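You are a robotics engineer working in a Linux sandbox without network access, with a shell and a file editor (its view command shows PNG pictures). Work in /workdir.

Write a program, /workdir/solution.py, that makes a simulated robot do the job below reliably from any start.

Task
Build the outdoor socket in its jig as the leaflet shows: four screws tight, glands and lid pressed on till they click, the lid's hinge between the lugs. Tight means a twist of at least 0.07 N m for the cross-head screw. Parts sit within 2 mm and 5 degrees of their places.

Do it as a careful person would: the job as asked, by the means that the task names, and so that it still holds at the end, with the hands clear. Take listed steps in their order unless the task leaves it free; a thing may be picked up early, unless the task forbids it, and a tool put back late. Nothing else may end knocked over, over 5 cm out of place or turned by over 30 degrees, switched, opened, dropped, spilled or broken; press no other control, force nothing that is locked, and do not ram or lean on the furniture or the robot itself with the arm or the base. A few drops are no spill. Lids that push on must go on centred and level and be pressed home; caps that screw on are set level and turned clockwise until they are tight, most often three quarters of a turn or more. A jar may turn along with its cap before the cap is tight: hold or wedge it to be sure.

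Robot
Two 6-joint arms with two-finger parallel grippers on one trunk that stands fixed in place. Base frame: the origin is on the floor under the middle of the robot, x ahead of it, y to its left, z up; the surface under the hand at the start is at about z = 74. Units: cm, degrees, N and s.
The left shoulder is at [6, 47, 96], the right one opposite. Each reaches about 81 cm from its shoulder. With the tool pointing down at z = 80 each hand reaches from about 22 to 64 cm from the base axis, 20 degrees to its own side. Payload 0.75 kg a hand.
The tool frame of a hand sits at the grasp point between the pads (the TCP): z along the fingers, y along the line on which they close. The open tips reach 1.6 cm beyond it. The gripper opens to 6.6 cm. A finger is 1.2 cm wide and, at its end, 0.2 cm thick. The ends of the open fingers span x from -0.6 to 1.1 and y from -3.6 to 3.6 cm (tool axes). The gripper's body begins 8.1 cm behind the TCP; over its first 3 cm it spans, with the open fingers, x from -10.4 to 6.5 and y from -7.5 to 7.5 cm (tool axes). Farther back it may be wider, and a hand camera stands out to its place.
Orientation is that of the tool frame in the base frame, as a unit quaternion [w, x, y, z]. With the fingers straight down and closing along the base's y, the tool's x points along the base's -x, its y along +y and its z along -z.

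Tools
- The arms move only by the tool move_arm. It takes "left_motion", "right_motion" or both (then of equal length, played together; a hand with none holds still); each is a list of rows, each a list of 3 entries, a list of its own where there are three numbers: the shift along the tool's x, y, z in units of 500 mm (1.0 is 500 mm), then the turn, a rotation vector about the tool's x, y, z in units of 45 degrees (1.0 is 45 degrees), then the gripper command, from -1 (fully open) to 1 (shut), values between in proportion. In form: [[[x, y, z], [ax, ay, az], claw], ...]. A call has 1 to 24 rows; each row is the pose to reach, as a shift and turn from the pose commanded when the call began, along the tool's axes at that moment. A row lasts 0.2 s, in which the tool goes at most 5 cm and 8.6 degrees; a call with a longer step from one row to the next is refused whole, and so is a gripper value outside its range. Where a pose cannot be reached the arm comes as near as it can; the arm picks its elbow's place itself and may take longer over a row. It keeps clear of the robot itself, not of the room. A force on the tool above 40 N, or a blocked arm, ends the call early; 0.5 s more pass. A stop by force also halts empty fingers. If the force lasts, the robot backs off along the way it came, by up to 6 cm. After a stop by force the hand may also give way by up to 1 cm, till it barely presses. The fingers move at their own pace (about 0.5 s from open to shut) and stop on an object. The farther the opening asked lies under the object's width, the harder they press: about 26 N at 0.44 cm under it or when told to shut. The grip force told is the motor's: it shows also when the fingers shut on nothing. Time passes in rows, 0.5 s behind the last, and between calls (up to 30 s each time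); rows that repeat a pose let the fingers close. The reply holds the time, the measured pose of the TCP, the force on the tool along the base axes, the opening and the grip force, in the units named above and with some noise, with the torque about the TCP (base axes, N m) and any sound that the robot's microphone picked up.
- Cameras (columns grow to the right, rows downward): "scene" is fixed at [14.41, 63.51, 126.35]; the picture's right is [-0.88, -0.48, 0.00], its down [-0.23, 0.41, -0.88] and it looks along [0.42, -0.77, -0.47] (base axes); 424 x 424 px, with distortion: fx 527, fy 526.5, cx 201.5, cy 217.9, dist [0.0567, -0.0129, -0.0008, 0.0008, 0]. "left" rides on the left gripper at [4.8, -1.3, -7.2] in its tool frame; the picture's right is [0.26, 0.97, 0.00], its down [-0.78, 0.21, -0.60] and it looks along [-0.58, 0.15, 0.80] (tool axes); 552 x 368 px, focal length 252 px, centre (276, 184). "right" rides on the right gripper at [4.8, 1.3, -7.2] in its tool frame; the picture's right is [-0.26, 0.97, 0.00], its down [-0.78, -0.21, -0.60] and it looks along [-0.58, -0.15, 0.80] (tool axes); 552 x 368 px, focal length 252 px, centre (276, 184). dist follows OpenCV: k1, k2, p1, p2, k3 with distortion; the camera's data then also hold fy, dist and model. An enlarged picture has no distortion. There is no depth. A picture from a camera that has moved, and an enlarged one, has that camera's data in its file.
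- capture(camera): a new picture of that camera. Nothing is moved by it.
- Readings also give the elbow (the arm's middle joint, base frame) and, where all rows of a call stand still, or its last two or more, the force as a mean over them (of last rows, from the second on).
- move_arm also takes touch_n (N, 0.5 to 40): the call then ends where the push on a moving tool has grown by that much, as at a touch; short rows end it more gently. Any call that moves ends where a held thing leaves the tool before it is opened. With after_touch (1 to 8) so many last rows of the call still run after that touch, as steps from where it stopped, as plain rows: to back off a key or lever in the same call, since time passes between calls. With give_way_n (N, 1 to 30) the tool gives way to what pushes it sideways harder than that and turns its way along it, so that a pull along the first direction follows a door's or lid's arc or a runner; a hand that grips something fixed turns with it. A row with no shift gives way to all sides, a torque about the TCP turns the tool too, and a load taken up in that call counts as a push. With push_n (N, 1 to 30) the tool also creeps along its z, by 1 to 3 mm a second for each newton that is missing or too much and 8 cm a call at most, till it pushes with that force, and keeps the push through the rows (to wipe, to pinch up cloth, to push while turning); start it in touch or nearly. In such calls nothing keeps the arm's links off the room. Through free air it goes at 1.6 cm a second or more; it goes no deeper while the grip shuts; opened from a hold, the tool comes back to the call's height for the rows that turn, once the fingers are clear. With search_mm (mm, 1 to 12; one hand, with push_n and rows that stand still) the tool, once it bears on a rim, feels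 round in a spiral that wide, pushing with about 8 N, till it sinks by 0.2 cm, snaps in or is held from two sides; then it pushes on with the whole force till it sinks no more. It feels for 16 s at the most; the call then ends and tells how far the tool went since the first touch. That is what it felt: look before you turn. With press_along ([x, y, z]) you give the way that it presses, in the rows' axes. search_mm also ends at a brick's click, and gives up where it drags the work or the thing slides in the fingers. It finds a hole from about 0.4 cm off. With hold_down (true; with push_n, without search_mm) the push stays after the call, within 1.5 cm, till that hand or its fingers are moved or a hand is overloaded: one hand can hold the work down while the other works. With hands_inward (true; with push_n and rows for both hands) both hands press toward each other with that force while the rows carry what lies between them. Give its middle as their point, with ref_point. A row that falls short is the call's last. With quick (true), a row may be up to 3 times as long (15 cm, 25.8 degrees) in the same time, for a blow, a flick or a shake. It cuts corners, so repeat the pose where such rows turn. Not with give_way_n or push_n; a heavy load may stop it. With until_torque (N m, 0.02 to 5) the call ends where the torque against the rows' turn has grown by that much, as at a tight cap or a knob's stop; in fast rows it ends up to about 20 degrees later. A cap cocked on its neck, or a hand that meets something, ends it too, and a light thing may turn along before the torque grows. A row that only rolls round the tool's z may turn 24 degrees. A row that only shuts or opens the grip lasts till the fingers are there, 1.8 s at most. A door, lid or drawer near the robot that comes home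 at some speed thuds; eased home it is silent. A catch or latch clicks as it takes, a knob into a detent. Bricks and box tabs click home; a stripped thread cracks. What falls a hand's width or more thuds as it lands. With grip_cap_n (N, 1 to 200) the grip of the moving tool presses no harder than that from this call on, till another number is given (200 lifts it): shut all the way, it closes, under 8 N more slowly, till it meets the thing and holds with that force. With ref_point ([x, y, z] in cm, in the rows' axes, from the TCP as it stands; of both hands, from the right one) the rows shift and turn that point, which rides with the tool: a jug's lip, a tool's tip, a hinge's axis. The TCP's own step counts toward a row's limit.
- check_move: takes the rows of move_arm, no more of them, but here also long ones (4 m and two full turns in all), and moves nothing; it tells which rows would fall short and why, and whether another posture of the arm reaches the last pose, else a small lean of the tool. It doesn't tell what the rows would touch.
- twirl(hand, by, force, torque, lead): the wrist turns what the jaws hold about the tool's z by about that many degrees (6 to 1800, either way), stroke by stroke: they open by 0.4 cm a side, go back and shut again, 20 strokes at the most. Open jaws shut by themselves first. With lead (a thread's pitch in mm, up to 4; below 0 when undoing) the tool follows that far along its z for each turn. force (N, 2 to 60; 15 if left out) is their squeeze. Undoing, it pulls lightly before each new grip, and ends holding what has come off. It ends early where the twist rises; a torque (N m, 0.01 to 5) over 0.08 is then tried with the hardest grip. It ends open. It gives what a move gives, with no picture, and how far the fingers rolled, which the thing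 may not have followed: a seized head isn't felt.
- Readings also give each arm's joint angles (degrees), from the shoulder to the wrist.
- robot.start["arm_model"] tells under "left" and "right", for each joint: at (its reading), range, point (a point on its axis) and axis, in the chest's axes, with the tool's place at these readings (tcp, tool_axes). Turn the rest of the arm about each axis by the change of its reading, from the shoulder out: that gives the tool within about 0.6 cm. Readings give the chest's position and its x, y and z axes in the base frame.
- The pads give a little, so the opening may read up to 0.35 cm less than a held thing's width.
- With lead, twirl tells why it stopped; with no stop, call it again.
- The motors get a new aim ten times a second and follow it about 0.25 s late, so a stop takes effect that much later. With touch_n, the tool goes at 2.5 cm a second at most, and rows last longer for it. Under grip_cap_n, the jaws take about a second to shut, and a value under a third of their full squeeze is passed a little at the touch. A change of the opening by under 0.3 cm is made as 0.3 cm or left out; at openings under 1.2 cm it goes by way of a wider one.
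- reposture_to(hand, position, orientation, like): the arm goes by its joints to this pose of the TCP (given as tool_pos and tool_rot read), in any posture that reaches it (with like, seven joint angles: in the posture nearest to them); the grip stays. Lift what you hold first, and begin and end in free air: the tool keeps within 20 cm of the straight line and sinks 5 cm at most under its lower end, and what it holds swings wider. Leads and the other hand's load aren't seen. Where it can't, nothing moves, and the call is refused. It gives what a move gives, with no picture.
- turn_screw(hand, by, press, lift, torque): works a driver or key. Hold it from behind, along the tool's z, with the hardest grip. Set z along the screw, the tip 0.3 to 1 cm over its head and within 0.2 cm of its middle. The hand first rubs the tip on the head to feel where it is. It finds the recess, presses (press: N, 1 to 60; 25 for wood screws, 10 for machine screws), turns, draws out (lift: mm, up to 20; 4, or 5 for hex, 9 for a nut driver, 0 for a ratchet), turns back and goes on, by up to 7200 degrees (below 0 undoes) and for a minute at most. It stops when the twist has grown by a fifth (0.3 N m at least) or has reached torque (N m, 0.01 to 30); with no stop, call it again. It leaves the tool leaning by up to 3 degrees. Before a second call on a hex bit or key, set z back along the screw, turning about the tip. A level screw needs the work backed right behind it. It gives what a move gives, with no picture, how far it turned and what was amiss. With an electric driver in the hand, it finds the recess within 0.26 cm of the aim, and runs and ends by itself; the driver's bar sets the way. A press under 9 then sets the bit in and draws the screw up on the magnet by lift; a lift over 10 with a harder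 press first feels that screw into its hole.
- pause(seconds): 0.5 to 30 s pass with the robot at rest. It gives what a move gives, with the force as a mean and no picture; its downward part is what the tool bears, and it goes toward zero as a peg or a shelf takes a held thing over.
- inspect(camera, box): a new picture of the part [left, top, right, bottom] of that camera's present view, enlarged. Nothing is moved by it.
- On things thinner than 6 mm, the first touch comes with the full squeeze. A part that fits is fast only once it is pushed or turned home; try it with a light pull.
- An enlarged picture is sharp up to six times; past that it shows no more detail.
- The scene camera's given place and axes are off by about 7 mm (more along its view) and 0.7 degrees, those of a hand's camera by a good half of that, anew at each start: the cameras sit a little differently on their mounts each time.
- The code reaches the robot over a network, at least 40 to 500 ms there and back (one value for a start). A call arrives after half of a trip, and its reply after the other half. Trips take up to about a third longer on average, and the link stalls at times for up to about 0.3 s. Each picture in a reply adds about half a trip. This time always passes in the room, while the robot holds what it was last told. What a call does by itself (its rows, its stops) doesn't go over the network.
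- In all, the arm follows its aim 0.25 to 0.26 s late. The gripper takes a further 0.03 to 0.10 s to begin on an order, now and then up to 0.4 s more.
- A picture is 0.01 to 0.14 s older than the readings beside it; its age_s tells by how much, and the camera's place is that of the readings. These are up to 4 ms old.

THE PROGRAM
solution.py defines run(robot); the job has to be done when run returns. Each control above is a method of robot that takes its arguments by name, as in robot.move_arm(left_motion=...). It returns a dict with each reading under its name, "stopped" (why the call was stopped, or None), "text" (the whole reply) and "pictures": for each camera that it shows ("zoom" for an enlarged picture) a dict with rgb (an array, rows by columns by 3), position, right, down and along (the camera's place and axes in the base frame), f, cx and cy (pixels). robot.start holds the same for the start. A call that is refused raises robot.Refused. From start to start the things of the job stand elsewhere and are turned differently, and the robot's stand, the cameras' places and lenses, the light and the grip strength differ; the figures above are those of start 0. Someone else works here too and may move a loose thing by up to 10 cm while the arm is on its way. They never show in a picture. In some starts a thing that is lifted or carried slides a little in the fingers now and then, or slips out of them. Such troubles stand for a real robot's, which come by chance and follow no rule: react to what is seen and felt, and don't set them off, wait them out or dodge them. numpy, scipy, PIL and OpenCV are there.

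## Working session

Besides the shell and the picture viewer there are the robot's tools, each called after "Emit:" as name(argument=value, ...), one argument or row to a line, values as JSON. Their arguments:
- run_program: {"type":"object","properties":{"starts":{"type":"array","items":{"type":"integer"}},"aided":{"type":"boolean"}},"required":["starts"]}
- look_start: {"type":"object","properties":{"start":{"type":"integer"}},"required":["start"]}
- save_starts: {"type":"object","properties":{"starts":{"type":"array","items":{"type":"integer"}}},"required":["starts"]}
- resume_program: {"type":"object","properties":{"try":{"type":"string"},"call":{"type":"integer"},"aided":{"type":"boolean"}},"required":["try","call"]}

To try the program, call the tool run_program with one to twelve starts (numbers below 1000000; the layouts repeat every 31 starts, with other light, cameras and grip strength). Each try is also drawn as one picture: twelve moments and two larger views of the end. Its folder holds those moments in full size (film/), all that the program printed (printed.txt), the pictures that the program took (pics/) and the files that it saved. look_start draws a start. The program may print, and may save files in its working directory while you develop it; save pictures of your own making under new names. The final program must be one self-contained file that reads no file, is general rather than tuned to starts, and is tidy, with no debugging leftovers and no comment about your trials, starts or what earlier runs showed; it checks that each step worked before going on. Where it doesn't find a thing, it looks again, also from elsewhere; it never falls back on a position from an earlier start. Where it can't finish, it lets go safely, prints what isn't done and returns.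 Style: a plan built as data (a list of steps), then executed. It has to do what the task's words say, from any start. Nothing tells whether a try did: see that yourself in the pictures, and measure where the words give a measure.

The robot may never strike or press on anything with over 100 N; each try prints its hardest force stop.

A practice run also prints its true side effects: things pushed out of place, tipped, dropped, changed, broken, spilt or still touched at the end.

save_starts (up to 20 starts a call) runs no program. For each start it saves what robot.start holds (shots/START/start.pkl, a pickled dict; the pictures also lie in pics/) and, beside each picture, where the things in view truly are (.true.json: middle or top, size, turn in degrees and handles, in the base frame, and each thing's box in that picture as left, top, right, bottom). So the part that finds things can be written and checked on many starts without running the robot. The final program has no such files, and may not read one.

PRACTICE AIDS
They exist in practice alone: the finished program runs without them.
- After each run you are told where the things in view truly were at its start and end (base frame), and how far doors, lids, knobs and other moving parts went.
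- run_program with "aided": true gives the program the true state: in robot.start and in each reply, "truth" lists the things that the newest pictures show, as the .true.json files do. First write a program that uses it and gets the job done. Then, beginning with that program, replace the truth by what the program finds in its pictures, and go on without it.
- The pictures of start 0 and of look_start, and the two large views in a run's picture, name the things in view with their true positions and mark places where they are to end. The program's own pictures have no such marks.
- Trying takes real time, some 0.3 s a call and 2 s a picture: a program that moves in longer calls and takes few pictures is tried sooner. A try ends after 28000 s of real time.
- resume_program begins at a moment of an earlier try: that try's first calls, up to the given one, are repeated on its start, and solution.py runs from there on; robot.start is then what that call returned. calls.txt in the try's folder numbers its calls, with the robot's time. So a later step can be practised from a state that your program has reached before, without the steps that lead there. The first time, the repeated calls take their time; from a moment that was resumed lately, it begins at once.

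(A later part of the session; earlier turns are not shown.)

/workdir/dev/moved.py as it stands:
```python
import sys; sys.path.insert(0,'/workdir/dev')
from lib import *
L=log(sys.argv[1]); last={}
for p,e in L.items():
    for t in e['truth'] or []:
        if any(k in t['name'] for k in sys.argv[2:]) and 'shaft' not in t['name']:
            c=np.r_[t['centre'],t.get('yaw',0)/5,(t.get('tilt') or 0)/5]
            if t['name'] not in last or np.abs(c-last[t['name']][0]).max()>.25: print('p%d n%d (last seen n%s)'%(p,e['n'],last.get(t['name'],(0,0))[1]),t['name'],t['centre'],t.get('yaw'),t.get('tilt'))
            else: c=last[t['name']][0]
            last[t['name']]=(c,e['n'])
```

```bash
cd /workdir; for s in 21 7 29 1 26; do echo == $s; awk '/STEP 3/,/STEP 4/' runs/051_start$s/dev.txt | grep -A9 -m1 wriggle | cut -c1-150; awk '/STEP 3/,/STEP 4/' runs/051_start$s/dev.txt | grep -B1 -m1 wriggle | head -1;  awk '/STEP 3/,/STEP 4/' runs/051_start$s/dev.txt | grep "held at\|misfit"; done; echo; awk '/STEP 3/,/STEP 4/' runs/051_start25/dev.txt | cut -c1-170 | tail -28
```

```text
== 21
   wriggle [0. 0. 0.] [0.24 0.18 0.5 ] [-4.4 -5.   2.2]
   wriggle [0.  0.2 0. ] [0.28 0.18 0.52] [-4.  -5.3  1.8]
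   wriggle [-0.  -0.2 -0. ] [0.26 0.08 0.49] [3.4 4.2 0.8]
   wriggle [0.   0.35 0.  ] [0.29 0.26 0.67] [-3.3 -5.3  2.7]
   wriggle [-0.   -0.35 -0.  ] [ 0.04 -0.13  0.21] [ 4.4  5.  -0.9]
   wriggle [0.3 0.  0. ] [0.24 0.21 0.35] [-5.1 -5.1  1.8]
  [170 p52] r sees terminal strip 0.95 n326 reach 0.2 d [0.   0.   0.02] [ 0.2 -0.1 -0. ]
  [171 p53] r sees jig 0.69 n787 reach 0.2 d [ 0.02 -0.01 -0.03] [-0.1 -0.3  0.1]
  held at [-0.11 -0.1   0.39 -0.39 -0.3  -0.4 ]
[172] jaws (1.79, 1.78)
  line up [-0.06 -0.02 -0.09] [-0.1 -0.2 -0. ]
  held at [-0.11 -0.1   0.39 -0.39 -0.3  -0.4 ]
  misfit terminal strip [ 0.01  0.   -0.   -1.01 -0.36 -0.98]
== 7
   wriggle [0. 0. 0.] [0.18 0.13 0.41] [-0.3 -1.4  4.9]
   wriggle [0.  0.2 0. ] [0.2  0.12 0.38] [-4.4 -7.3  4.5]
   wriggle [-0.  -0.2 -0. ] [ 0.24 -0.    0.38] [4.6 4.9 0.1]
   wriggle [0.   0.35 0.  ] [0.23 0.2  0.55] [-4.8 -7.4  3.7]
   wriggle [-0.   -0.35 -0.  ] [ 0.18 -0.08  0.41] [ 5.   5.6 -0.1]
   wriggle [0. 0. 0.] [0.14 0.15 0.51] [-3.1 -5.4  2.5]
   wriggle [0.3 0.  0. ] [0.42 0.01 0.45] [-4.9 -5.9  2.5]
  [191 p56] r sees terminal strip 0.44 n358 reach 0.2 d [-0.09  0.07  0.19] [ 0.1 -2.1  0.2]
  [191 p56] r sees terminal strip 0.51 n408 reach 0.8 d [ 0.13 -0.01  0.56] [-0.8 -7.1 -0.3]
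  [192 p57] r sees jig 0.59 n745 reach 0.2 d [ 0.03  0.02 -0.02] [-0.1  0.4 -0.1]
  line up [ 0.05  0.01 -0.2 ] [-0.2  0.  -0.4]
  held at [-0.26 -0.14  0.47 -0.22  0.64 -0.05]
  misfit terminal strip [-0.31  0.02  0.19  0.09  6.83  0.12]
== 29
   wriggle [0. 0. 0.] [ 0.03 -0.02  0.45] [-0.7 -0.8  4.4]
   wriggle [0.  0.2 0. ] [0.07 0.09 0.36] [-4.5 -6.6  3. ]
   wriggle [-0.  -0.2 -0. ] [ 0.08 -0.09  0.27] [3.6 5.6 0.9]
   wriggle [0.   0.35 0.  ] [0.07 0.02 0.24] [-5.1 -7.3  2.8]
   wriggle [-0.   -0.35 -0.  ] [ 0.06 -0.1   0.3 ] [ 6.7  7.5 -0.5]
   wriggle [0. 0. 0.] [ 0.07 -0.12  0.25] [-2.9 -4.   1.8]
   wriggle [0.3 0.  0. ] [0.15 0.07 0.25] [-2.7 -2.7  0.8]
  [290 p83] r sees terminal strip 0.93 n323 reach 0.2 d [0.01 0.   0.01] [ 0.1 -0.1  0. ]
  [291 p84] r sees jig 0.81 n830 reach 0.1 d [-0.03 -0.01 -0.03] [0.1 0.1 0.1]
  held at [ 0.06 -0.04  0.3   0.16 -0.12 -0.19]
  line up [-0.   -0.05 -0.04] [-0.2  0.1 -0.1]
  held at [ 0.06 -0.04  0.3   0.16 -0.12 -0.19]
  misfit terminal strip [-0.    0.01  0.    0.73  0.53  0.15]
== 1
   wriggle [0. 0. 0.] [0.17 0.06 0.26] [-3.3 -3.6  2. ]
   wriggle [0.  0.2 0. ] [0.16 0.1  0.24] [-4.3 -6.   2. ]
   wriggle [-0.  -0.2 -0. ] [ 0.14 -0.11  0.26] [ 6.6  6.7 -0.4]
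   wriggle [0.   0.35 0.  ] [0.13 0.11 0.27] [-4.  -5.8  1.9]
   wriggle [-0.   -0.35 -0.  ] [ 0.17 -0.13  0.28] [ 6.2  6.5 -0.3]
   wriggle [0. 0. 0.] [ 0.15 -0.07  0.25] [-2.9 -4.3  1.2]
   wriggle [0.3 0.  0. ] [0.31 0.15 0.27] [-4.5 -4.1  1.5]
  [218 p55] r sees terminal strip 0.95 n315 reach 0.2 d [0.   0.   0.01] [ 0.2 -0.  -0. ]
  [219 p56] r sees jig 0.72 n832 reach 0.2 d [ 0.09 -0.01 -0.06] [-0.  -0.5  0. ]
  held at [ 0.11  0.09  0.33  0.24  0.55 -0.05]
  line up [-0.05  0.01  0.02] [ 0.  -0.2 -0.2]
  held at [ 0.11  0.09  0.33  0.24  0.55 -0.05]
  misfit terminal strip [-0.07  0.02 -0.03  0.79  0.67  1.  ]
== 26
   wriggle [0. 0. 0.] [0.04 0.1  0.48] [-1.9 -2.7  4.2]
   wriggle [0.  0.2 0. ] [0.18 0.1  0.25] [-5.4 -7.2  2.2]
   wriggle [-0.  -0.2 -0. ] [ 0.11 -0.03  0.18] [ 3.9  4.2 -1. ]
   wriggle [0.3 0.  0. ] [0.25 0.11 0.26] [-4.3 -4.3  0.5]
  [149 p47] r sees terminal strip 0.91 n320 reach 0.2 d [0.   0.   0.01] [ 0.2 -0.   0.1]
  [150 p48] r sees jig 0.72 n794 reach 0.2 d [ 0.04 -0.02 -0.04] [-0.  -0.2  0. ]
  held at [0.1  0.1  0.31 0.21 0.1  0.3 ]
[151] jaws (1.79, 1.65)
[153] jaws (6.6, 6.58)
  [154 p49] r sees box 0.81 n970 reach 0.4 d [-0.06  0.03  0.01] [-0.   0.4  0.1]
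  line up [ 0.03 -0.06 -0.11] [-0.3 -0.   0. ]
  held at [0.1  0.1  0.31 0.21 0.1  0.3 ]
  misfit terminal strip [-0.07  0.06 -0.04  1.16  0.52  0.56]

  [160 p50] r sees terminal strip 0.67 n403 reach 0.3 d [ 0.06  0.05 -0.01] [ 0.2 -2.5  0.7]
[160] pick (True, 1.51, array([ 0.03, -0.07, -0.05, -2.08, -0.13,  0.36]))
  [164 p51] r sees jig 0.79 n966 reach 2.4 d [-0.27 -0.38  0.54] [-2.9  0.9  1. ]
  [167 p52] r sees terminal strip 0.89 n419 reach 0.2 d [-0.06  0.03  0.03] [0.4 0.3 0.2]
  [168 p53] r sees jig 0.77 n1188 reach 0.5 d [ 0.02 -0.03  0.04] [ 0.   0.  -0.5]
  line up [-0.39  0.41  2.5 ] [0.6 0.6 0.7]
[169] settle (array([ 0.04, -0.01, -0.07]), array([0.05, 0.11, 0.16]))
  [170 p54] r sees terminal strip 0.91 n415 reach 0.2 d [ 0.04  0.   -0.02] [ 0.3 -0.4  0.1]
  [171 p55] r sees jig 0.64 n940 reach 0.3 d [-0.01  0.07  0.05] [-0.2 -0.   0.3]
  line up [ 0.09 -0.09 -0.14] [ 0.5 -0.3 -0.1]
  [172 p56] r sees terminal strip 0.91 n414 reach 0.2 d [ 0.   -0.   -0.01] [-0.   0.   0.1]
  [173 p57] r sees jig 0.65 n946 reach 0.1 d [0.01 0.02 0.03] [-0.  -0.1  0. ]
  line up [ 0.21 -0.11  3.03] [ 0.5 -0.2 -0.1]
[179] settle (array([-0.09, -0.2 , -0.22]), array([-0.24,  0.45, -0.18]))
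  [180 p58] r sees terminal strip 0.00 n0 reach 0.2 d [-0.04  0.01 -0.06] [ 0.2  0.1 -0.1]
  [180 p58] r sees terminal strip 0.00 n0 reach 0.8 d [-0.14  0.76 -0.24] [3.1 1.5 3. ]
  [181 p59] r sees jig 0.47 n860 reach 0.2 d [-0.03  0.01 -0.18] [0.4 0.9 0.2]
  line up [-0.09 -0.2  -0.04] [-0.6 -0.5 -0.4]
[187] settle (array([ 0.2 , -0.05, -0.17]), array([ 0.2 , -0.08, -0.14]))
  [188 p60] r sees terminal strip 0.94 n77 reach 0.2 d [-0.04  0.03 -0.  ] [ 0.7 -1.  -0.4]
  [189 p61] r sees jig 0.33 n871 reach 0.2 d [-0.08  0.06  0.08] [0.4 0.7 0.3]
TROUBLE in 3 lay the terminal strip into its pocket : the jig does not show
  [193 p62] r sees terminal strip 0.67 n397 reach 0.6 d [ 0.01  0.1  -0.09] [ 1.4  0.  -0.4]
  [193 p62] r sees terminal strip 0.67 n397 reach 0.8 d [ 0.01  0.1  -0.09] [ 1.4  0.  -0.4]
TROUBLE in 3 lay the terminal strip into its pocket : the right arm cannot go straight to where it should
  [196 p63] r sees terminal strip 0.68 n398 reach 0.6 d [-0.   -0.01  0.01] [ 0.  -0.  -0.1]
TROUBLE in 3 lay the terminal strip into its pocket : the right arm cannot go straight to where it should
MARK end call 196 clock 310.3
```

```bash
cd /workdir && export OMP_NUM_THREADS=1 OPENBLAS_NUM_THREADS=1 && grep -n "pick\|STOPPED\|heard\|TROUBLE\|jaws (0" runs/051_start29/dev.txt | cut -c1-150; python3 dev/moved.py 051_start29 strip gland box; head -c 600 runs/051_start29/calls.txt; ls runs/051_start29
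```

```text
31:[47] jaws (0, 5.91)
33:[49] pick (True, 5.91, array([-0.15, -0.  ,  0.03, -0.01, -0.02,  0.06]))
48:[76] jaws (0, 5.96)
50:[78] pick (True, 5.96, array([ 0.01, -0.  , -0.09, -0.  ,  0.11,  0.45]))
81:[113] jaws (0, 4.44)
130:[200] jaws (0, 1.51)
131:[201] pick (True, 1.51, array([-0.01,  0.01,  0.  , -0.14, -0.03,  0.03]))
132:  [206] STOPPED stopped in row 5 (left hand): the held thing left the tool; the commanded pose is now the measured one
133:TROUBLE in 3 lay the terminal strip into its pocket : the terminal strip slipped out of the fingers
142:[223] jaws (0, 1.48)
145:[225] pick (True, 1.48, array([-0.06, -0.  , -0.06, -0.23, -0.03, -0.12]))
161:[254] jaws (0, 1.48)
163:[256] pick (True, 1.48, array([-0.14,  0.02,  0.08, -0.08, -0.01, -0.39]))
208:[312] jaws (0, 2.15)
210:[314] pick (True, 2.15, array([-0.07, -0.07, -0.11,  0.54,  0.45,  0.45]))
212:  [321] STOPPED stopped in row 9 (right hand): the held thing left the tool; the commanded pose is now the measured one
213:TROUBLE in 4 press in the right gland : the right gland slipped out of the fingers
248:TROUBLE in 4 press in the right gland : could not find the right gland
279:TROUBLE in 4 press in the right gland : could not find the right gland
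p5 n15 (last seen n0) large socket box [42.3, 18.9, 76.5] 1.0 0
p5 n15 (last seen n0) terminal strip [60.9, -3.9, 74.7] -3.0 0
p5 n15 (last seen n0) large cable gland [41.2, -20.1, 75.5] 115.0 0
p5 n15 (last seen n15) large cable gland [44.2, -26.7, 75.5] 115.0 0
p6 n16 (last seen n15) large cable gland [41.2, -20.1, 75.5] 115.0 0
p6 n16 (last seen n16) large cable gland [44.2, -26.7, 75.5] 115.0 0
p7 n17 (last seen n16) large cable gland [41.2, -20.1, 75.5] 115.0 0
p7 n17 (last seen n17) large cable gland [44.2, -26.7, 75.5] 115.0 0
p8 n18 (last seen n17) large cable gland [41.2, -20.1, 75.5] 115.0 0
p8 n18 (last seen n18) large cable gland [44.2, -26.7, 75.5] 115.0 0
p9 n19 (last seen n18) large cable gland [41.2, -20.1, 75.5] 115.0 0
p9 n19 (last seen n19) large cable gland [44.2, -26.7, 75.5] 115.0 0
p10 n20 (last seen n19) large cable gland [41.2, -20.1, 75.5] 115.0 0
p10 n20 (last seen n20) large cable gland [44.2, -26.7, 75.5] 115.0 0
p12 n24 (last seen n20) large cable gland [41.2, -20.1, 75.5] 115.0 0
p12 n24 (last seen n24) large cable gland [44.2, -26.7, 75.5] 115.0 0
p14 n28 (last seen n24) large cable gland [41.2, -20.1, 75.5] 115.0 0
p14 n28 (last seen n28) large cable gland [44.2, -26.7, 75.5] 115.0 0
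p15 n29 (last seen n28) large cable gland [41.2, -20.1, 75.5] 115.0 0
p15 n29 (last seen n29) large cable gland [44.2, -26.7, 75.5] 115.0 0
p16 n30 (last seen n29) large cable gland [41.2, -20.1, 75.5] 115.0 0
p16 n30 (last seen n30) large cable gland [44.2, -26.7, 75.5] 115.0 0
p17 n31 (last seen n30) large cable gland [41.2, -20.1, 75.5] 115.0 0
p17 n31 (last seen n31) large cable gland [44.2, -26.7, 75.5] 115.0 0
p18 n32 (last seen n31) large cable gland [41.2, -20.1, 75.5] 115.0 0
p18 n32 (last seen n32) large cable gland [44.2, -26.7, 75.5] 115.0 0
p20 n36 (last seen n32) large cable gland [41.2, -20.1, 75.5] 115.0 0
p20 n36 (last seen n36) large cable gland [44.2, -26.7, 75.5] 115.0 0
p21 n37 (last seen n36) large cable gland [41.2, -20.1, 75.5] 115.0 0
p21 n37 (last seen n37) large cable gland [44.2, -26.7, 75.5] 115.0 0
p22 n41 (last seen n37) large cable gland [41.2, -20.1, 75.5] 115.0 0
p22 n41 (last seen n41) large cable gland [44.2, -26.7, 75.5] 115.0 0
p23 n43 (last seen n41) large cable gland [41.2, -20.1, 75.5] 115.0 0
p23 n43 (last seen n43) large cable gland [44.2, -26.7, 75.5] 115.0 0
p24 n49 (last seen n43) large socket box [42.5, 18.9, 79.5] 1.0 0
p24 n49 (last seen n43) large cable gland [41.2, -20.1, 75.5] 115.0 0
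p24 n49 (last seen n49) large cable gland [44.2, -26.7, 75.5] 115.0 0
p25 n52 (last seen n49) large socket box [28.4, -6.9, 79.3] -15.0 1
p25 n52 (last seen n49) large cable gland [41.2, -20.1, 75.5] 115.0 0
p25 n52 (last seen n52) large cable gland [44.2, -26.7, 75.5] 115.0 0
p26 n63 (last seen n52) large socket box [29.0, -7.0, 76.5] -15.0 0
p26 n63 (last seen n52) large cable gland [41.2, -20.1, 75.5] 115.0 0
p26 n63 (last seen n63) large cable gland [44.2, -26.7, 75.5] 115.0 0
p27 n70 (last seen n63) large cable gland [41.2, -20.1, 75.5] 115.0 0
p27 n70 (last seen n70) large cable gland [44.2, -26.7, 75.5] 115.0 0
p28 n72 (last seen n70) large cable gland [41.2, -20.1, 75.5] 115.0 0
p28 n72 (last seen n72) large cable gland [44.2, -26.7, 75.5] 115.0 0
p29 n78 (last seen n72) large socket box [29.0, -7.2, 79.2] -15.0 0
p29 n78 (last seen n72) large cable gland [41.2, -20.1, 75.5] 115.0 0
p29 n78 (last seen n78) large cable gland [44.2, -26.7, 75.5] 115.0 0
p30 n82 (last seen n78) large socket box [46.6, -1.1, 87.3] 89.0 0
p30 n82 (last seen n78) large cable gland [41.2, -20.1, 75.5] 115.0 0
p30 n82 (last seen n82) large cable gland [44.2, -26.7, 75.5] 115.0 0
p31 n85 (last seen n82) large socket box [50.4, -5.0, 84.9] 90.0 1
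p31 n85 (last seen n82) large cable gland [41.2, -20.1, 75.5] 115.0 0
p31 n85 (last seen n85) large cable gland [44.2, -26.7, 75.5] 115.0 0
p32 n86 (last seen n85) large cable gland [41.2, -20.1, 75.5] 115.0 0
p32 n86 (last seen n86) large cable gland [44.2, -26.7, 75.5] 115.0 0
p33 n91 (last seen n86) large socket box [50.4, -5.0, 83.7] 90.0 0
p33 n91 (last seen n86) large cable gland [41.2, -20.1, 75.5] 115.0 0
p33 n91 (last seen n91) large cable gland [44.2, -26.7, 75.5] 115.0 0
p34 n92 (last seen n91) large cable gland [41.2, -20.1, 75.5] 115.0 0
p34 n92 (last seen n92) large cable gland [44.2, -26.7, 75.5] 115.0 0
p35 n100 (last seen n92) large socket box [50.4, -5.0, 77.9] 90.0 0
p35 n100 (last seen n92) large cable gland [41.2, -20.1, 75.5] 115.0 0
p35 n100 (last seen n100) large cable gland [44.2, -26.7, 75.5] 115.0 0
p36 n101 (last seen n100) large cable gland [41.2, -20.1, 75.5] 115.0 0
p36 n101 (last seen n101) large cable gland [44.2, -26.7, 75.5] 115.0 0
p37 n106 (last seen n101) large cable gland [41.2, -20.1, 75.5] 115.0 0
p37 n106 (last seen n106) large cable gland [44.2, -26.7, 75.5] 115.0 0
p38 n108 (last seen n106) large cable gland [41.2, -20.1, 75.5] 115.0 0
p38 n108 (last seen n108) large cable gland [44.2, -26.7, 75.5] 115.0 0
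p39 n110 (last seen n108) large cable gland [41.2, -20.1, 75.5] 115.0 0
p39 n110 (last seen n110) large cable gland [44.2, -26.7, 75.5] 115.0 0
p40 n115 (last seen n110) large cable gland [41.2, -20.1, 75.5] 115.0 0
p40 n115 (last seen n115) large cable gland [44.2, -26.7, 75.5] 115.0 0
p41 n121 (last seen n115) large cable gland [41.2, -20.1, 75.5] 115.0 0
p41 n121 (last seen n121) large cable gland [44.2, -26.7, 75.5] 115.0 0
p42 n122 (last seen n121) large cable gland [41.2, -20.1, 75.5] 115.0 0
p42 n122 (last seen n122) large cable gland [44.2, -26.7, 75.5] 115.0 0
p43 n128 (last seen n122) terminal strip [61.1, -0.5, 74.7] -8.0 0
p43 n128 (last seen n122) large cable gland [41.2, -20.1, 75.5] 115.0 0
p43 n128 (last seen n128) large cable gland [44.2, -26.7, 75.5] 115.0 0
p44 n131 (last seen n128) large cable gland [41.2, -20.1, 75.5] 115.0 0
p44 n131 (last seen n131) large cable gland [44.2, -26.7, 75.5] 115.0 0
p45 n132 (last seen n131) large cable gland [41.2, -20.1, 75.5] 115.0 0
p45 n132 (last seen n132) large cable gland [44.2, -26.7, 75.5] 115.0 0
p46 n138 (last seen n132) terminal strip [61.2, 2.7, 74.7] -8.0 0
p46 n138 (last seen n132) large cable gland [41.2, -20.1, 75.5] 115.0 0
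p46 n138 (last seen n138) large cable gland [44.2, -26.7, 75.5] 115.0 0
p47 n141 (last seen n138) large cable gland [41.2, -20.1, 75.5] 115.0 0
p47 n141 (last seen n141) large cable gland [44.2, -26.7, 75.5] 115.0 0
p48 n142 (last seen n141) large cable gland [41.2, -20.1, 75.5] 115.0 0
p48 n142 (last seen n142) large cable gland [44.2, -26.7, 75.5] 115.0 0
p49 n148 (last seen n142) terminal strip [61.3, 5.1, 74.7] -6.0 0
p49 n148 (last seen n142) large cable gland [41.2, -20.1, 75.5] 115.0 0
p49 n148 (last seen n148) large cable gland [44.2, -26.7, 75.5] 115.0 0
p50 n153 (last seen n148) large cable gland [41.2, -20.1, 75.5] 115.0 0
p50 n153 (last seen n153) large cable gland [44.2, -26.7, 75.5] 115.0 0
p51 n154 (last seen n153) large cable gland [41.2, -20.1, 75.5] 115.0 0
p51 n154 (last seen n154) large cable gland [44.2, -26.7, 75.5] 115.0 0
p52 n155 (last seen n154) large cable gland [41.2, -20.1, 75.5] 115.0 0
p52 n155 (last seen n155) large cable gland [44.2, -26.7, 75.5] 115.0 0
p53 n158 (last seen n155) large cable gland [41.2, -20.1, 75.5] 115.0 0
p53 n158 (last seen n158) large cable gland [44.2, -26.7, 75.5] 115.0 0
p54 n159 (last seen n158) large cable gland [41.2, -20.1, 75.5] 115.0 0
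p54 n159 (last seen n159) large cable gland [44.2, -26.7, 75.5] 115.0 0
p55 n162 (last seen n159) large cable gland [41.2, -20.1, 75.5] 115.0 0
p55 n162 (last seen n162) large cable gland [44.2, -26.7, 75.5] 115.0 0
p56 n163 (last seen n162) large cable gland [41.2, -20.1, 75.5] 115.0 0
p56 n163 (last seen n163) large cable gland [44.2, -26.7, 75.5] 115.0 0
p57 n190 (last seen n163) large cable gland [41.2, -20.1, 75.5] 115.0 0
p57 n190 (last seen n190) large cable gland [44.2, -26.7, 75.5] 115.0 0
p58 n192 (last seen n190) large cable gland [41.2, -20.1, 75.5] 115.0 0
p58 n192 (last seen n192) large cable gland [44.2, -26.7, 75.5] 115.0 0
p59 n194 (last seen n192) large cable gland [41.2, -20.1, 75.5] 115.0 0
p59 n194 (last seen n194) large cable gland [44.2, -26.7, 75.5] 115.0 0
p61 n212 (last seen n194) terminal strip [60.7, 5.2, 74.7] -45.0 0
p61 n212 (last seen n194) large cable gland [41.2, -20.1, 75.5] 115.0 0
p61 n212 (last seen n212) large cable gland [44.2, -26.7, 75.5] 115.0 0
p62 n213 (last seen n212) large cable gland [41.2, -20.1, 75.5] 115.0 0
p62 n213 (last seen n213) large cable gland [44.2, -26.7, 75.5] 115.0 0
p63 n218 (last seen n213) large cable gland [41.2, -20.1, 75.5] 115.0 0
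p63 n218 (last seen n218) large cable gland [44.2, -26.7, 75.5] 115.0 0
p64 n220 (last seen n218) large cable gland [41.2, -20.1, 75.5] 115.0 0
p64 n220 (last seen n220) large cable gland [44.2, -26.7, 75.5] 115.0 0
p65 n225 (last seen n220) terminal strip [60.4, 5.1, 77.3] -45.0 1
p65 n225 (last seen n220) large cable gland [41.2, -20.1, 75.5] 115.0 0
p65 n225 (last seen n225) large cable gland [44.2, -26.7, 75.5] 115.0 0
p66 n229 (last seen n225) terminal strip [29.5, -9.6, 77.5] -88.0 1
p66 n229 (last seen n225) large cable gland [41.2, -20.1, 75.5] 115.0 0
p66 n229 (last seen n229) large cable gland [44.2, -26.7, 75.5] 115.0 0
p67 n239 (last seen n229) terminal strip [29.0, -9.8, 74.7] -89.0 0
p67 n239 (last seen n229) large cable gland [41.2, -20.1, 75.5] 115.0 0
p67 n239 (last seen n239) large cable gland [44.2, -26.7, 75.5] 115.0 0
p68 n245 (last seen n239) large cable gland [41.2, -20.1, 75.5] 115.0 0
p68 n245 (last seen n245) large cable gland [44.2, -26.7, 75.5] 115.0 0
p69 n247 (last seen n245) large cable gland [41.2, -20.1, 75.5] 115.0 0
p69 n247 (last seen n247) large cable gland [44.2, -26.7, 75.5] 115.0 0
p70 n249 (last seen n247) large cable gland [41.2, -20.1, 75.5] 115.0 0
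p70 n249 (last seen n249) large cable gland [44.2, -26.7, 75.5] 115.0 0
p71 n256 (last seen n249) terminal strip [29.0, -9.8, 77.9] -90.0 0
p71 n256 (last seen n249) large cable gland [41.2, -20.1, 75.5] 115.0 0
p71 n256 (last seen n256) large cable gland [44.2, -26.7, 75.5] 115.0 0
p72 n260 (last seen n256) terminal strip [50.3, -5.1, 82.6] 1.0 0
p72 n260 (last seen n256) large cable gland [41.2, -20.1, 75.5] 115.0 0
p72 n260 (last seen n260) large cable gland [44.2, -26.7, 75.5] 115.0 0
p73 n263 (last seen n260) terminal strip [50.2, -4.8, 82.7] 1.0 1
p73 n263 (last seen n260) large cable gland [41.2, -20.1, 75.5] 115.0 0
p73 n263 (last seen n263) large cable gland [44.2, -26.7, 75.5] 115.0 0
p74 n264 (last seen n263) large cable gland [41.2, -20.1, 75.5] 115.0 0
p74 n264 (last seen n264) large cable gland [44.2, -26.7, 75.5] 115.0 0
p75 n266 (last seen n264) terminal strip [50.3, -5.1, 80.3] 0.0 0
p75 n266 (last seen n264) large cable gland [41.2, -20.1, 75.5] 115.0 0
p75 n266 (last seen n266) large cable gland [44.2, -26.7, 75.5] 115.0 0
p76 n267 (last seen n266) large cable gland [41.2, -20.1, 75.5] 115.0 0
p76 n267 (last seen n267) large cable gland [44.2, -26.7, 75.5] 115.0 0
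p77 n268 (last seen n267) large cable gland [41.2, -20.1, 75.5] 115.0 0
p77 n268 (last seen n268) large cable gland [44.2, -26.7, 75.5] 115.0 0
p78 n269 (last seen n268) large cable gland [41.2, -20.1, 75.5] 115.0 0
p78 n269 (last seen n269) large cable gland [44.2, -26.7, 75.5] 115.0 0
p79 n276 (last seen n269) terminal strip [50.3, -5.0, 77.4] 0.0 0
p79 n276 (last seen n269) large cable gland [41.2, -20.1, 75.5] 115.0 0
p79 n276 (last seen n276) large cable gland [44.2, -26.7, 75.5] 115.0 0
p80 n277 (last seen n276) large cable gland [41.2, -20.1, 75.5] 115.0 0
p80 n277 (last seen n277) large cable gland [44.2, -26.7, 75.5] 115.0 0
p81 n281 (last seen n277) large cable gland [41.2, -20.1, 75.5] 115.0 0
p81 n281 (last seen n281) large cable gland [44.2, -26.7, 75.5] 115.0 0
p82 n282 (last seen n281) large cable gland [41.2, -20.1, 75.5] 115.0 0
p82 n282 (last seen n282) large cable gland [44.2, -26.7, 75.5] 115.0 0
p83 n290 (last seen n282) terminal strip [50.4, -5.0, 76.7] 0.0 0
p83 n290 (last seen n282) large cable gland [41.2, -20.1, 75.5] 115.0 0
p83 n290 (last seen n290) large cable gland [44.2, -26.7, 75.5] 115.0 0
p84 n291 (last seen n290) large cable gland [41.2, -20.1, 75.5] 115.0 0
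p84 n291 (last seen n291) large cable gland [44.2, -26.7, 75.5] 115.0 0
p85 n296 (last seen n291) terminal strip [50.4, -5.1, 76.4] 0.0 0
p85 n296 (last seen n291) large cable gland [41.2, -20.1, 75.5] 115.0 0
p85 n296 (last seen n296) large cable gland [44.2, -26.7, 75.5] 115.0 0
p86 n297 (last seen n296) large cable gland [41.2, -20.1, 75.5] 115.0 0
p86 n297 (last seen n297) large cable gland [44.2, -26.7, 75.5] 115.0 0
p87 n303 (last seen n297) large cable gland [41.2, -20.1, 75.5] 115.0 0
p87 n303 (last seen n303) large cable gland [44.2, -26.7, 75.5] 115.0 0
p88 n304 (last seen n303) large cable gland [41.2, -20.1, 75.5] 115.0 0
p88 n304 (last seen n304) large cable gland [44.2, -26.7, 75.5] 115.0 0
p89 n306 (last seen n304) large cable gland [41.2, -20.1, 75.5] 115.0 0
p89 n306 (last seen n306) large cable gland [44.2, -26.7, 75.5] 115.0 0
p90 n308 (last seen n306) large cable gland [41.2, -20.1, 75.5] 115.0 0
p90 n308 (last seen n308) large cable gland [44.2, -26.7, 75.5] 115.0 0
p91 n314 (last seen n308) large cable gland [41.2, -20.1, 75.5] 115.0 0
p91 n314 (last seen n314) large cable gland [44.1, -26.6, 78.6] 116.0 0
p92 n319 (last seen n314) large cable gland [41.2, -20.1, 75.5] 115.0 0
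p92 n319 (last seen n319) large cable gland [46.3, -14.1, 80.0] -2.0 87
p94 n327 (last seen n319) large cable gland [41.2, -20.1, 75.5] 115.0 0
p94 n327 (last seen n327) large cable gland [56.9, -18.5, 75.2] 132.0 91
p95 n328 (last seen n327) large cable gland [41.2, -20.1, 75.5] 115.0 0
p95 n328 (last seen n328) large cable gland [56.9, -18.5, 75.2] 132.0 91
p97 n333 (last seen n328) large cable gland [41.2, -20.1, 75.5] 115.0 0
p97 n333 (last seen n333) large cable gland [56.9, -18.5, 75.2] 132.0 91
p98 n334 (last seen n333) large cable gland [41.2, -20.1, 75.5] 115.0 0
p98 n334 (last seen n334) large cable gland [56.9, -18.5, 75.2] 132.0 91
p99 n335 (last seen n334) large cable gland [41.2, -20.1, 75.5] 115.0 0
p99 n335 (last seen n335) large cable gland [56.9, -18.5, 75.2] 132.0 91
p101 n339 (last seen n335) large cable gland [41.2, -20.1, 75.5] 115.0 0
p101 n339 (last seen n339) large cable gland [56.9, -18.5, 75.2] 132.0 91
p102 n340 (last seen n339) large cable gland [41.2, -20.1, 75.5] 115.0 0
p102 n340 (last seen n340) large cable gland [56.9, -18.5, 75.2] 132.0 91
p103 n341 (last seen n340) large cable gland [41.2, -20.1, 75.5] 115.0 0
p103 n341 (last seen n341) large cable gland [56.9, -18.5, 75.2] 132.0 91
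p105 n345 (last seen n341) large cable gland [41.2, -20.1, 75.5] 115.0 0
p105 n345 (last seen n345) large cable gland [56.9, -18.5, 75.2] 132.0 91
p106 n346 (last seen n345) large cable gland [41.2, -20.1, 75.5] 115.0 0
p106 n346 (last seen n346) large cable gland [56.9, -18.5, 75.2] 132.0 91
p107 n347 (last seen n346) large cable gland [41.2, -20.1, 75.5] 115.0 0
p107 n347 (last seen n347) large cable gland [56.9, -18.5, 75.2] 132.0 91
p109 n352 (last seen n347) large cable gland [41.2, -20.1, 75.5] 115.0 0
p109 n352 (last seen n352) large cable gland [56.9, -18.5, 75.2] 132.0 91
p110 n353 (last seen n352) large cable gland [41.2, -20.1, 75.5] 115.0 0
p110 n353 (last seen n353) large cable gland [56.9, -18.5, 75.2] 132.0 91
p112 n357 (last seen n353) large cable gland [41.2, -20.1, 75.5] 115.0 0
p112 n357 (last seen n357) large cable gland [56.9, -18.5, 75.2] 132.0 91
p113 n358 (last seen n357) large cable gland [41.2, -20.1, 75.5] 115.0 0
p113 n358 (last seen n358) large cable gland [56.9, -18.5, 75.2] 132.0 91
p115 n362 (last seen n358) large cable gland [41.2, -20.1, 75.5] 115.0 0
p115 n362 (last seen n362) large cable gland [56.9, -18.5, 75.2] 132.0 91
p116 n363 (last seen n362) large cable gland [41.2, -20.1, 75.5] 115.0 0
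p116 n363 (last seen n363) large cable gland [56.9, -18.5, 75.2] 132.0 91
p117 n364 (last seen n363) large cable gland [41.2, -20.1, 75.5] 115.0 0
p117 n364 (last seen n364) large cable gland [56.9, -18.5, 75.2] 132.0 91
p119 n370 (last seen n364) large cable gland [41.2, -20.1, 75.5] 115.0 0
p119 n370 (last seen n370) large cable gland [56.9, -18.5, 75.2] 132.0 91
p120 n371 (last seen n370) large cable gland [41.2, -20.1, 75.5] 115.0 0
p120 n371 (last seen n371) large cable gland [56.9, -18.5, 75.2] 132.0 91
p122 n375 (last seen n371) large cable gland [41.2, -20.1, 75.5] 115.0 0
p122 n375 (last seen n375) large cable gland [56.9, -18.5, 75.2] 132.0 91
p123 n376 (last seen n375) large cable gland [41.2, -20.1, 75.5] 115.0 0
p123 n376 (last seen n376) large cable gland [56.9, -18.5, 75.2] 132.0 91
p124 n377 (last seen n376) large cable gland [41.2, -20.1, 75.5] 115.0 0
p124 n377 (last seen n377) large cable gland [56.9, -18.5, 75.2] 132.0 91
p126 n381 (last seen n377) large cable gland [41.2, -20.1, 75.5] 115.0 0
p126 n381 (last seen n381) large cable gland [56.9, -18.5, 75.2] 132.0 91
p127 n382 (last seen n381) large cable gland [41.2, -20.1, 75.5] 115.0 0
p127 n382 (last seen n382) large cable gland [56.9, -18.5, 75.2] 132.0 91
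p129 n388 (last seen n382) large cable gland [41.2, -20.1, 75.5] 115.0 0
p129 n388 (last seen n388) large cable gland [56.9, -18.5, 75.2] 132.0 91
p130 n389 (last seen n388) large cable gland [41.2, -20.1, 75.5] 115.0 0
p130 n389 (last seen n389) large cable gland [56.9, -18.5, 75.2] 132.0 91
p131 n390 (last seen n389) large cable gland [41.2, -20.1, 75.5] 115.0 0
p131 n390 (last seen n390) large cable gland [56.9, -18.5, 75.2] 132.0 91
p133 n396 (last seen n390) large cable gland [41.2, -20.1, 75.5] 115.0 0
p133 n396 (last seen n396) large cable gland [56.9, -18.5, 75.2] 132.0 91
p134 n397 (last seen n396) large cable gland [41.2, -20.1, 75.5] 115.0 0
p134 n397 (last seen n397) large cable gland [56.9, -18.5, 75.2] 132.0 91
p136 n401 (last seen n397) large cable gland [41.2, -20.1, 75.5] 115.0 0
p136 n401 (last seen n401) large cable gland [56.9, -18.5, 75.2] 132.0 91
p138 n405 (last seen n401) large cable gland [41.2, -20.1, 75.5] 115.0 0
p138 n405 (last seen n405) large cable gland [56.9, -18.5, 75.2] 132.0 91
p140 n410 (last seen n405) large cable gland [41.2, -20.1, 75.5] 115.0 0
p140 n410 (last seen n410) large cable gland [56.9, -18.5, 75.2] 132.0 91
p142 n418 (last seen n410) large cable gland [41.2, -20.1, 75.5] 115.0 0
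p142 n418 (last seen n418) large cable gland [56.9, -18.5, 75.2] 132.0 91
p143 n419 (last seen n418) large cable gland [41.2, -20.1, 75.5] 115.0 0
p143 n419 (last seen n419) large cable gland [56.9, -18.5, 75.2] 132.0 91
p145 n426 (last seen n419) large cable gland [41.2, -20.1, 75.5] 115.0 0
p145 n426 (last seen n426) large cable gland [56.9, -18.5, 75.2] 132.0 91
p146 n427 (last seen n426) large cable gland [41.2, -20.1, 75.5] 115.0 0
p146 n427 (last seen n427) large cable gland [56.9, -18.5, 75.2] 132.0 91
p147 n428 (last seen n427) large cable gland [41.2, -20.1, 75.5] 115.0 0
p147 n428 (last seen n428) large cable gland [56.9, -18.5, 75.2] 132.0 91
p149 n432 (last seen n428) large cable gland [41.2, -20.1, 75.5] 115.0 0
p149 n432 (last seen n432) large cable gland [56.9, -18.5, 75.2] 132.0 91
p150 n433 (last seen n432) large cable gland [41.2, -20.1, 75.5] 115.0 0
p150 n433 (last seen n433) large cable gland [56.9, -18.5, 75.2] 132.0 91
p152 n437 (last seen n433) large cable gland [41.2, -20.1, 75.5] 115.0 0
p152 n437 (last seen n437) large cable gland [56.9, -18.5, 75.2] 132.0 91
p153 n438 (last seen n437) large cable gland [41.2, -20.1, 75.5] 115.0 0
p153 n438 (last seen n438) large cable gland [56.9, -18.5, 75.2] 132.0 91
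p155 n442 (last seen n438) large cable gland [41.2, -20.1, 75.5] 115.0 0
p155 n442 (last seen n442) large cable gland [56.9, -18.5, 75.2] 132.0 91
p157 n446 (last seen n442) large cable gland [41.2, -20.1, 75.5] 115.0 0
p157 n446 (last seen n446) large cable gland [56.9, -18.5, 75.2] 132.0 91
p158 n447 (last seen n446) large cable gland [41.2, -20.1, 75.5] 115.0 0
p158 n447 (last seen n447) large cable gland [56.9, -18.5, 75.2] 132.0 91
p159 n448 (last seen n447) large cable gland [41.2, -20.1, 75.5] 115.0 0
p159 n448 (last seen n448) large cable gland [56.9, -18.5, 75.2] 132.0 91
p161 n454 (last seen n448) large cable gland [41.2, -20.1, 75.5] 115.0 0
p161 n454 (last seen n454) large cable gland [56.9, -18.5, 75.2] 132.0 91
p162 n455 (last seen n454) large cable gland [41.2, -20.1, 75.5] 115.0 0
p162 n455 (last seen n455) large cable gland [56.9, -18.5, 75.2] 132.0 91
p163 n456 (last seen n455) large cable gland [41.2, -20.1, 75.5] 115.0 0
p163 n456 (last seen n456) large cable gland [56.9, -18.5, 75.2] 132.0 91
p165 n460 (last seen n456) large cable gland [41.2, -20.1, 75.5] 115.0 0
p165 n460 (last seen n460) large cable gland [56.9, -18.5, 75.2] 132.0 91
p166 n461 (last seen n460) large cable gland [41.2, -20.1, 75.5] 115.0 0
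p166 n461 (last seen n461) large cable gland [56.9, -18.5, 75.2] 132.0 91
p167 n462 (last seen n461) large cable gland [41.2, -20.1, 75.5] 115.0 0
p167 n462 (last seen n462) large cable gland [56.9, -18.5, 75.2] 132.0 91
p169 n466 (last seen n462) large cable gland [41.2, -20.1, 75.5] 115.0 0
p169 n466 (last seen n466) large cable gland [56.9, -18.5, 75.2] 132.0 91
p170 n467 (last seen n466) large cable gland [41.2, -20.1, 75.5] 115.0 0
p170 n467 (last seen n467) large cable gland [56.9, -18.5, 75.2] 132.0 91
p171 n468 (last seen n467) large cable gland [41.2, -20.1, 75.5] 115.0 0
p171 n468 (last seen n468) large cable gland [56.9, -18.5, 75.2] 132.0 91
p173 n474 (last seen n468) large cable gland [41.2, -20.1, 75.5] 115.0 0
p173 n474 (last seen n474) large cable gland [56.9, -18.5, 75.2] 132.0 91
p174 n475 (last seen n474) large cable gland [41.2, -20.1, 75.5] 115.0 0
p174 n475 (last seen n475) large cable gland [56.9, -18.5, 75.2] 132.0 91
p175 n476 (last seen n475) large cable gland [41.2, -20.1, 75.5] 115.0 0
p175 n476 (last seen n476) large cable gland [56.9, -18.5, 75.2] 132.0 91
p177 n482 (last seen n476) large cable gland [41.2, -20.1, 75.5] 115.0 0
p177 n482 (last seen n482) large cable gland [56.9, -18.5, 75.2] 132.0 91
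p178 n483 (last seen n482) large cable gland [41.2, -20.1, 75.5] 115.0 0
p178 n483 (last seen n483) large cable gland [56.9, -18.5, 75.2] 132.0 91
p180 n487 (last seen n483) large cable gland [41.2, -20.1, 75.5] 115.0 0
p180 n487 (last seen n487) large cable gland [56.9, -18.5, 75.2] 132.0 91
p182 n491 (last seen n487) large cable gland [41.2, -20.1, 75.5] 115.0 0
p182 n491 (last seen n491) large cable gland [56.9, -18.5, 75.2] 132.0 91
1 1.9 s check_move
2 4.2 s move_arm
3 4.3 s inspect
4 4.5 s check_move
5 8.4 s move_arm
6 8.5 s check_move
7 10.9 s move_arm
8 11.0 s inspect
9 11.3 s check_move
10 14.1 s move_arm
11 14.2 s inspect
12 14.5 s check_move
13 17.3 s move_arm
14 17.4 s inspect
15 18.1 s inspect
16 19.3 s inspect
17 21.4 s inspect
18 23.2 s inspect
19 24.2 s inspect
20 26.1 s inspect
21 26.5 s check_move
22 29.3 s move_arm
23 29.4 s inspect
24 29.6 s inspect
25 30.4 s check_move
26 34.4 s move_arm
27 34.5 s inspect
28 34.7 s inspect
29 36.3 s inspect
30 37.1 s inspect
31 38.1 s inspect
32 38.5 s inspect
33 38.9 s cat_end.pkl
at_s0.pkl
at_s1.pkl
at_s2.pkl
at_s3.pkl
at_s4.pkl
calls.txt
dev.txt
film
film.png
log.pkl
pics
printed.txt
set.pkl
solution.py
```

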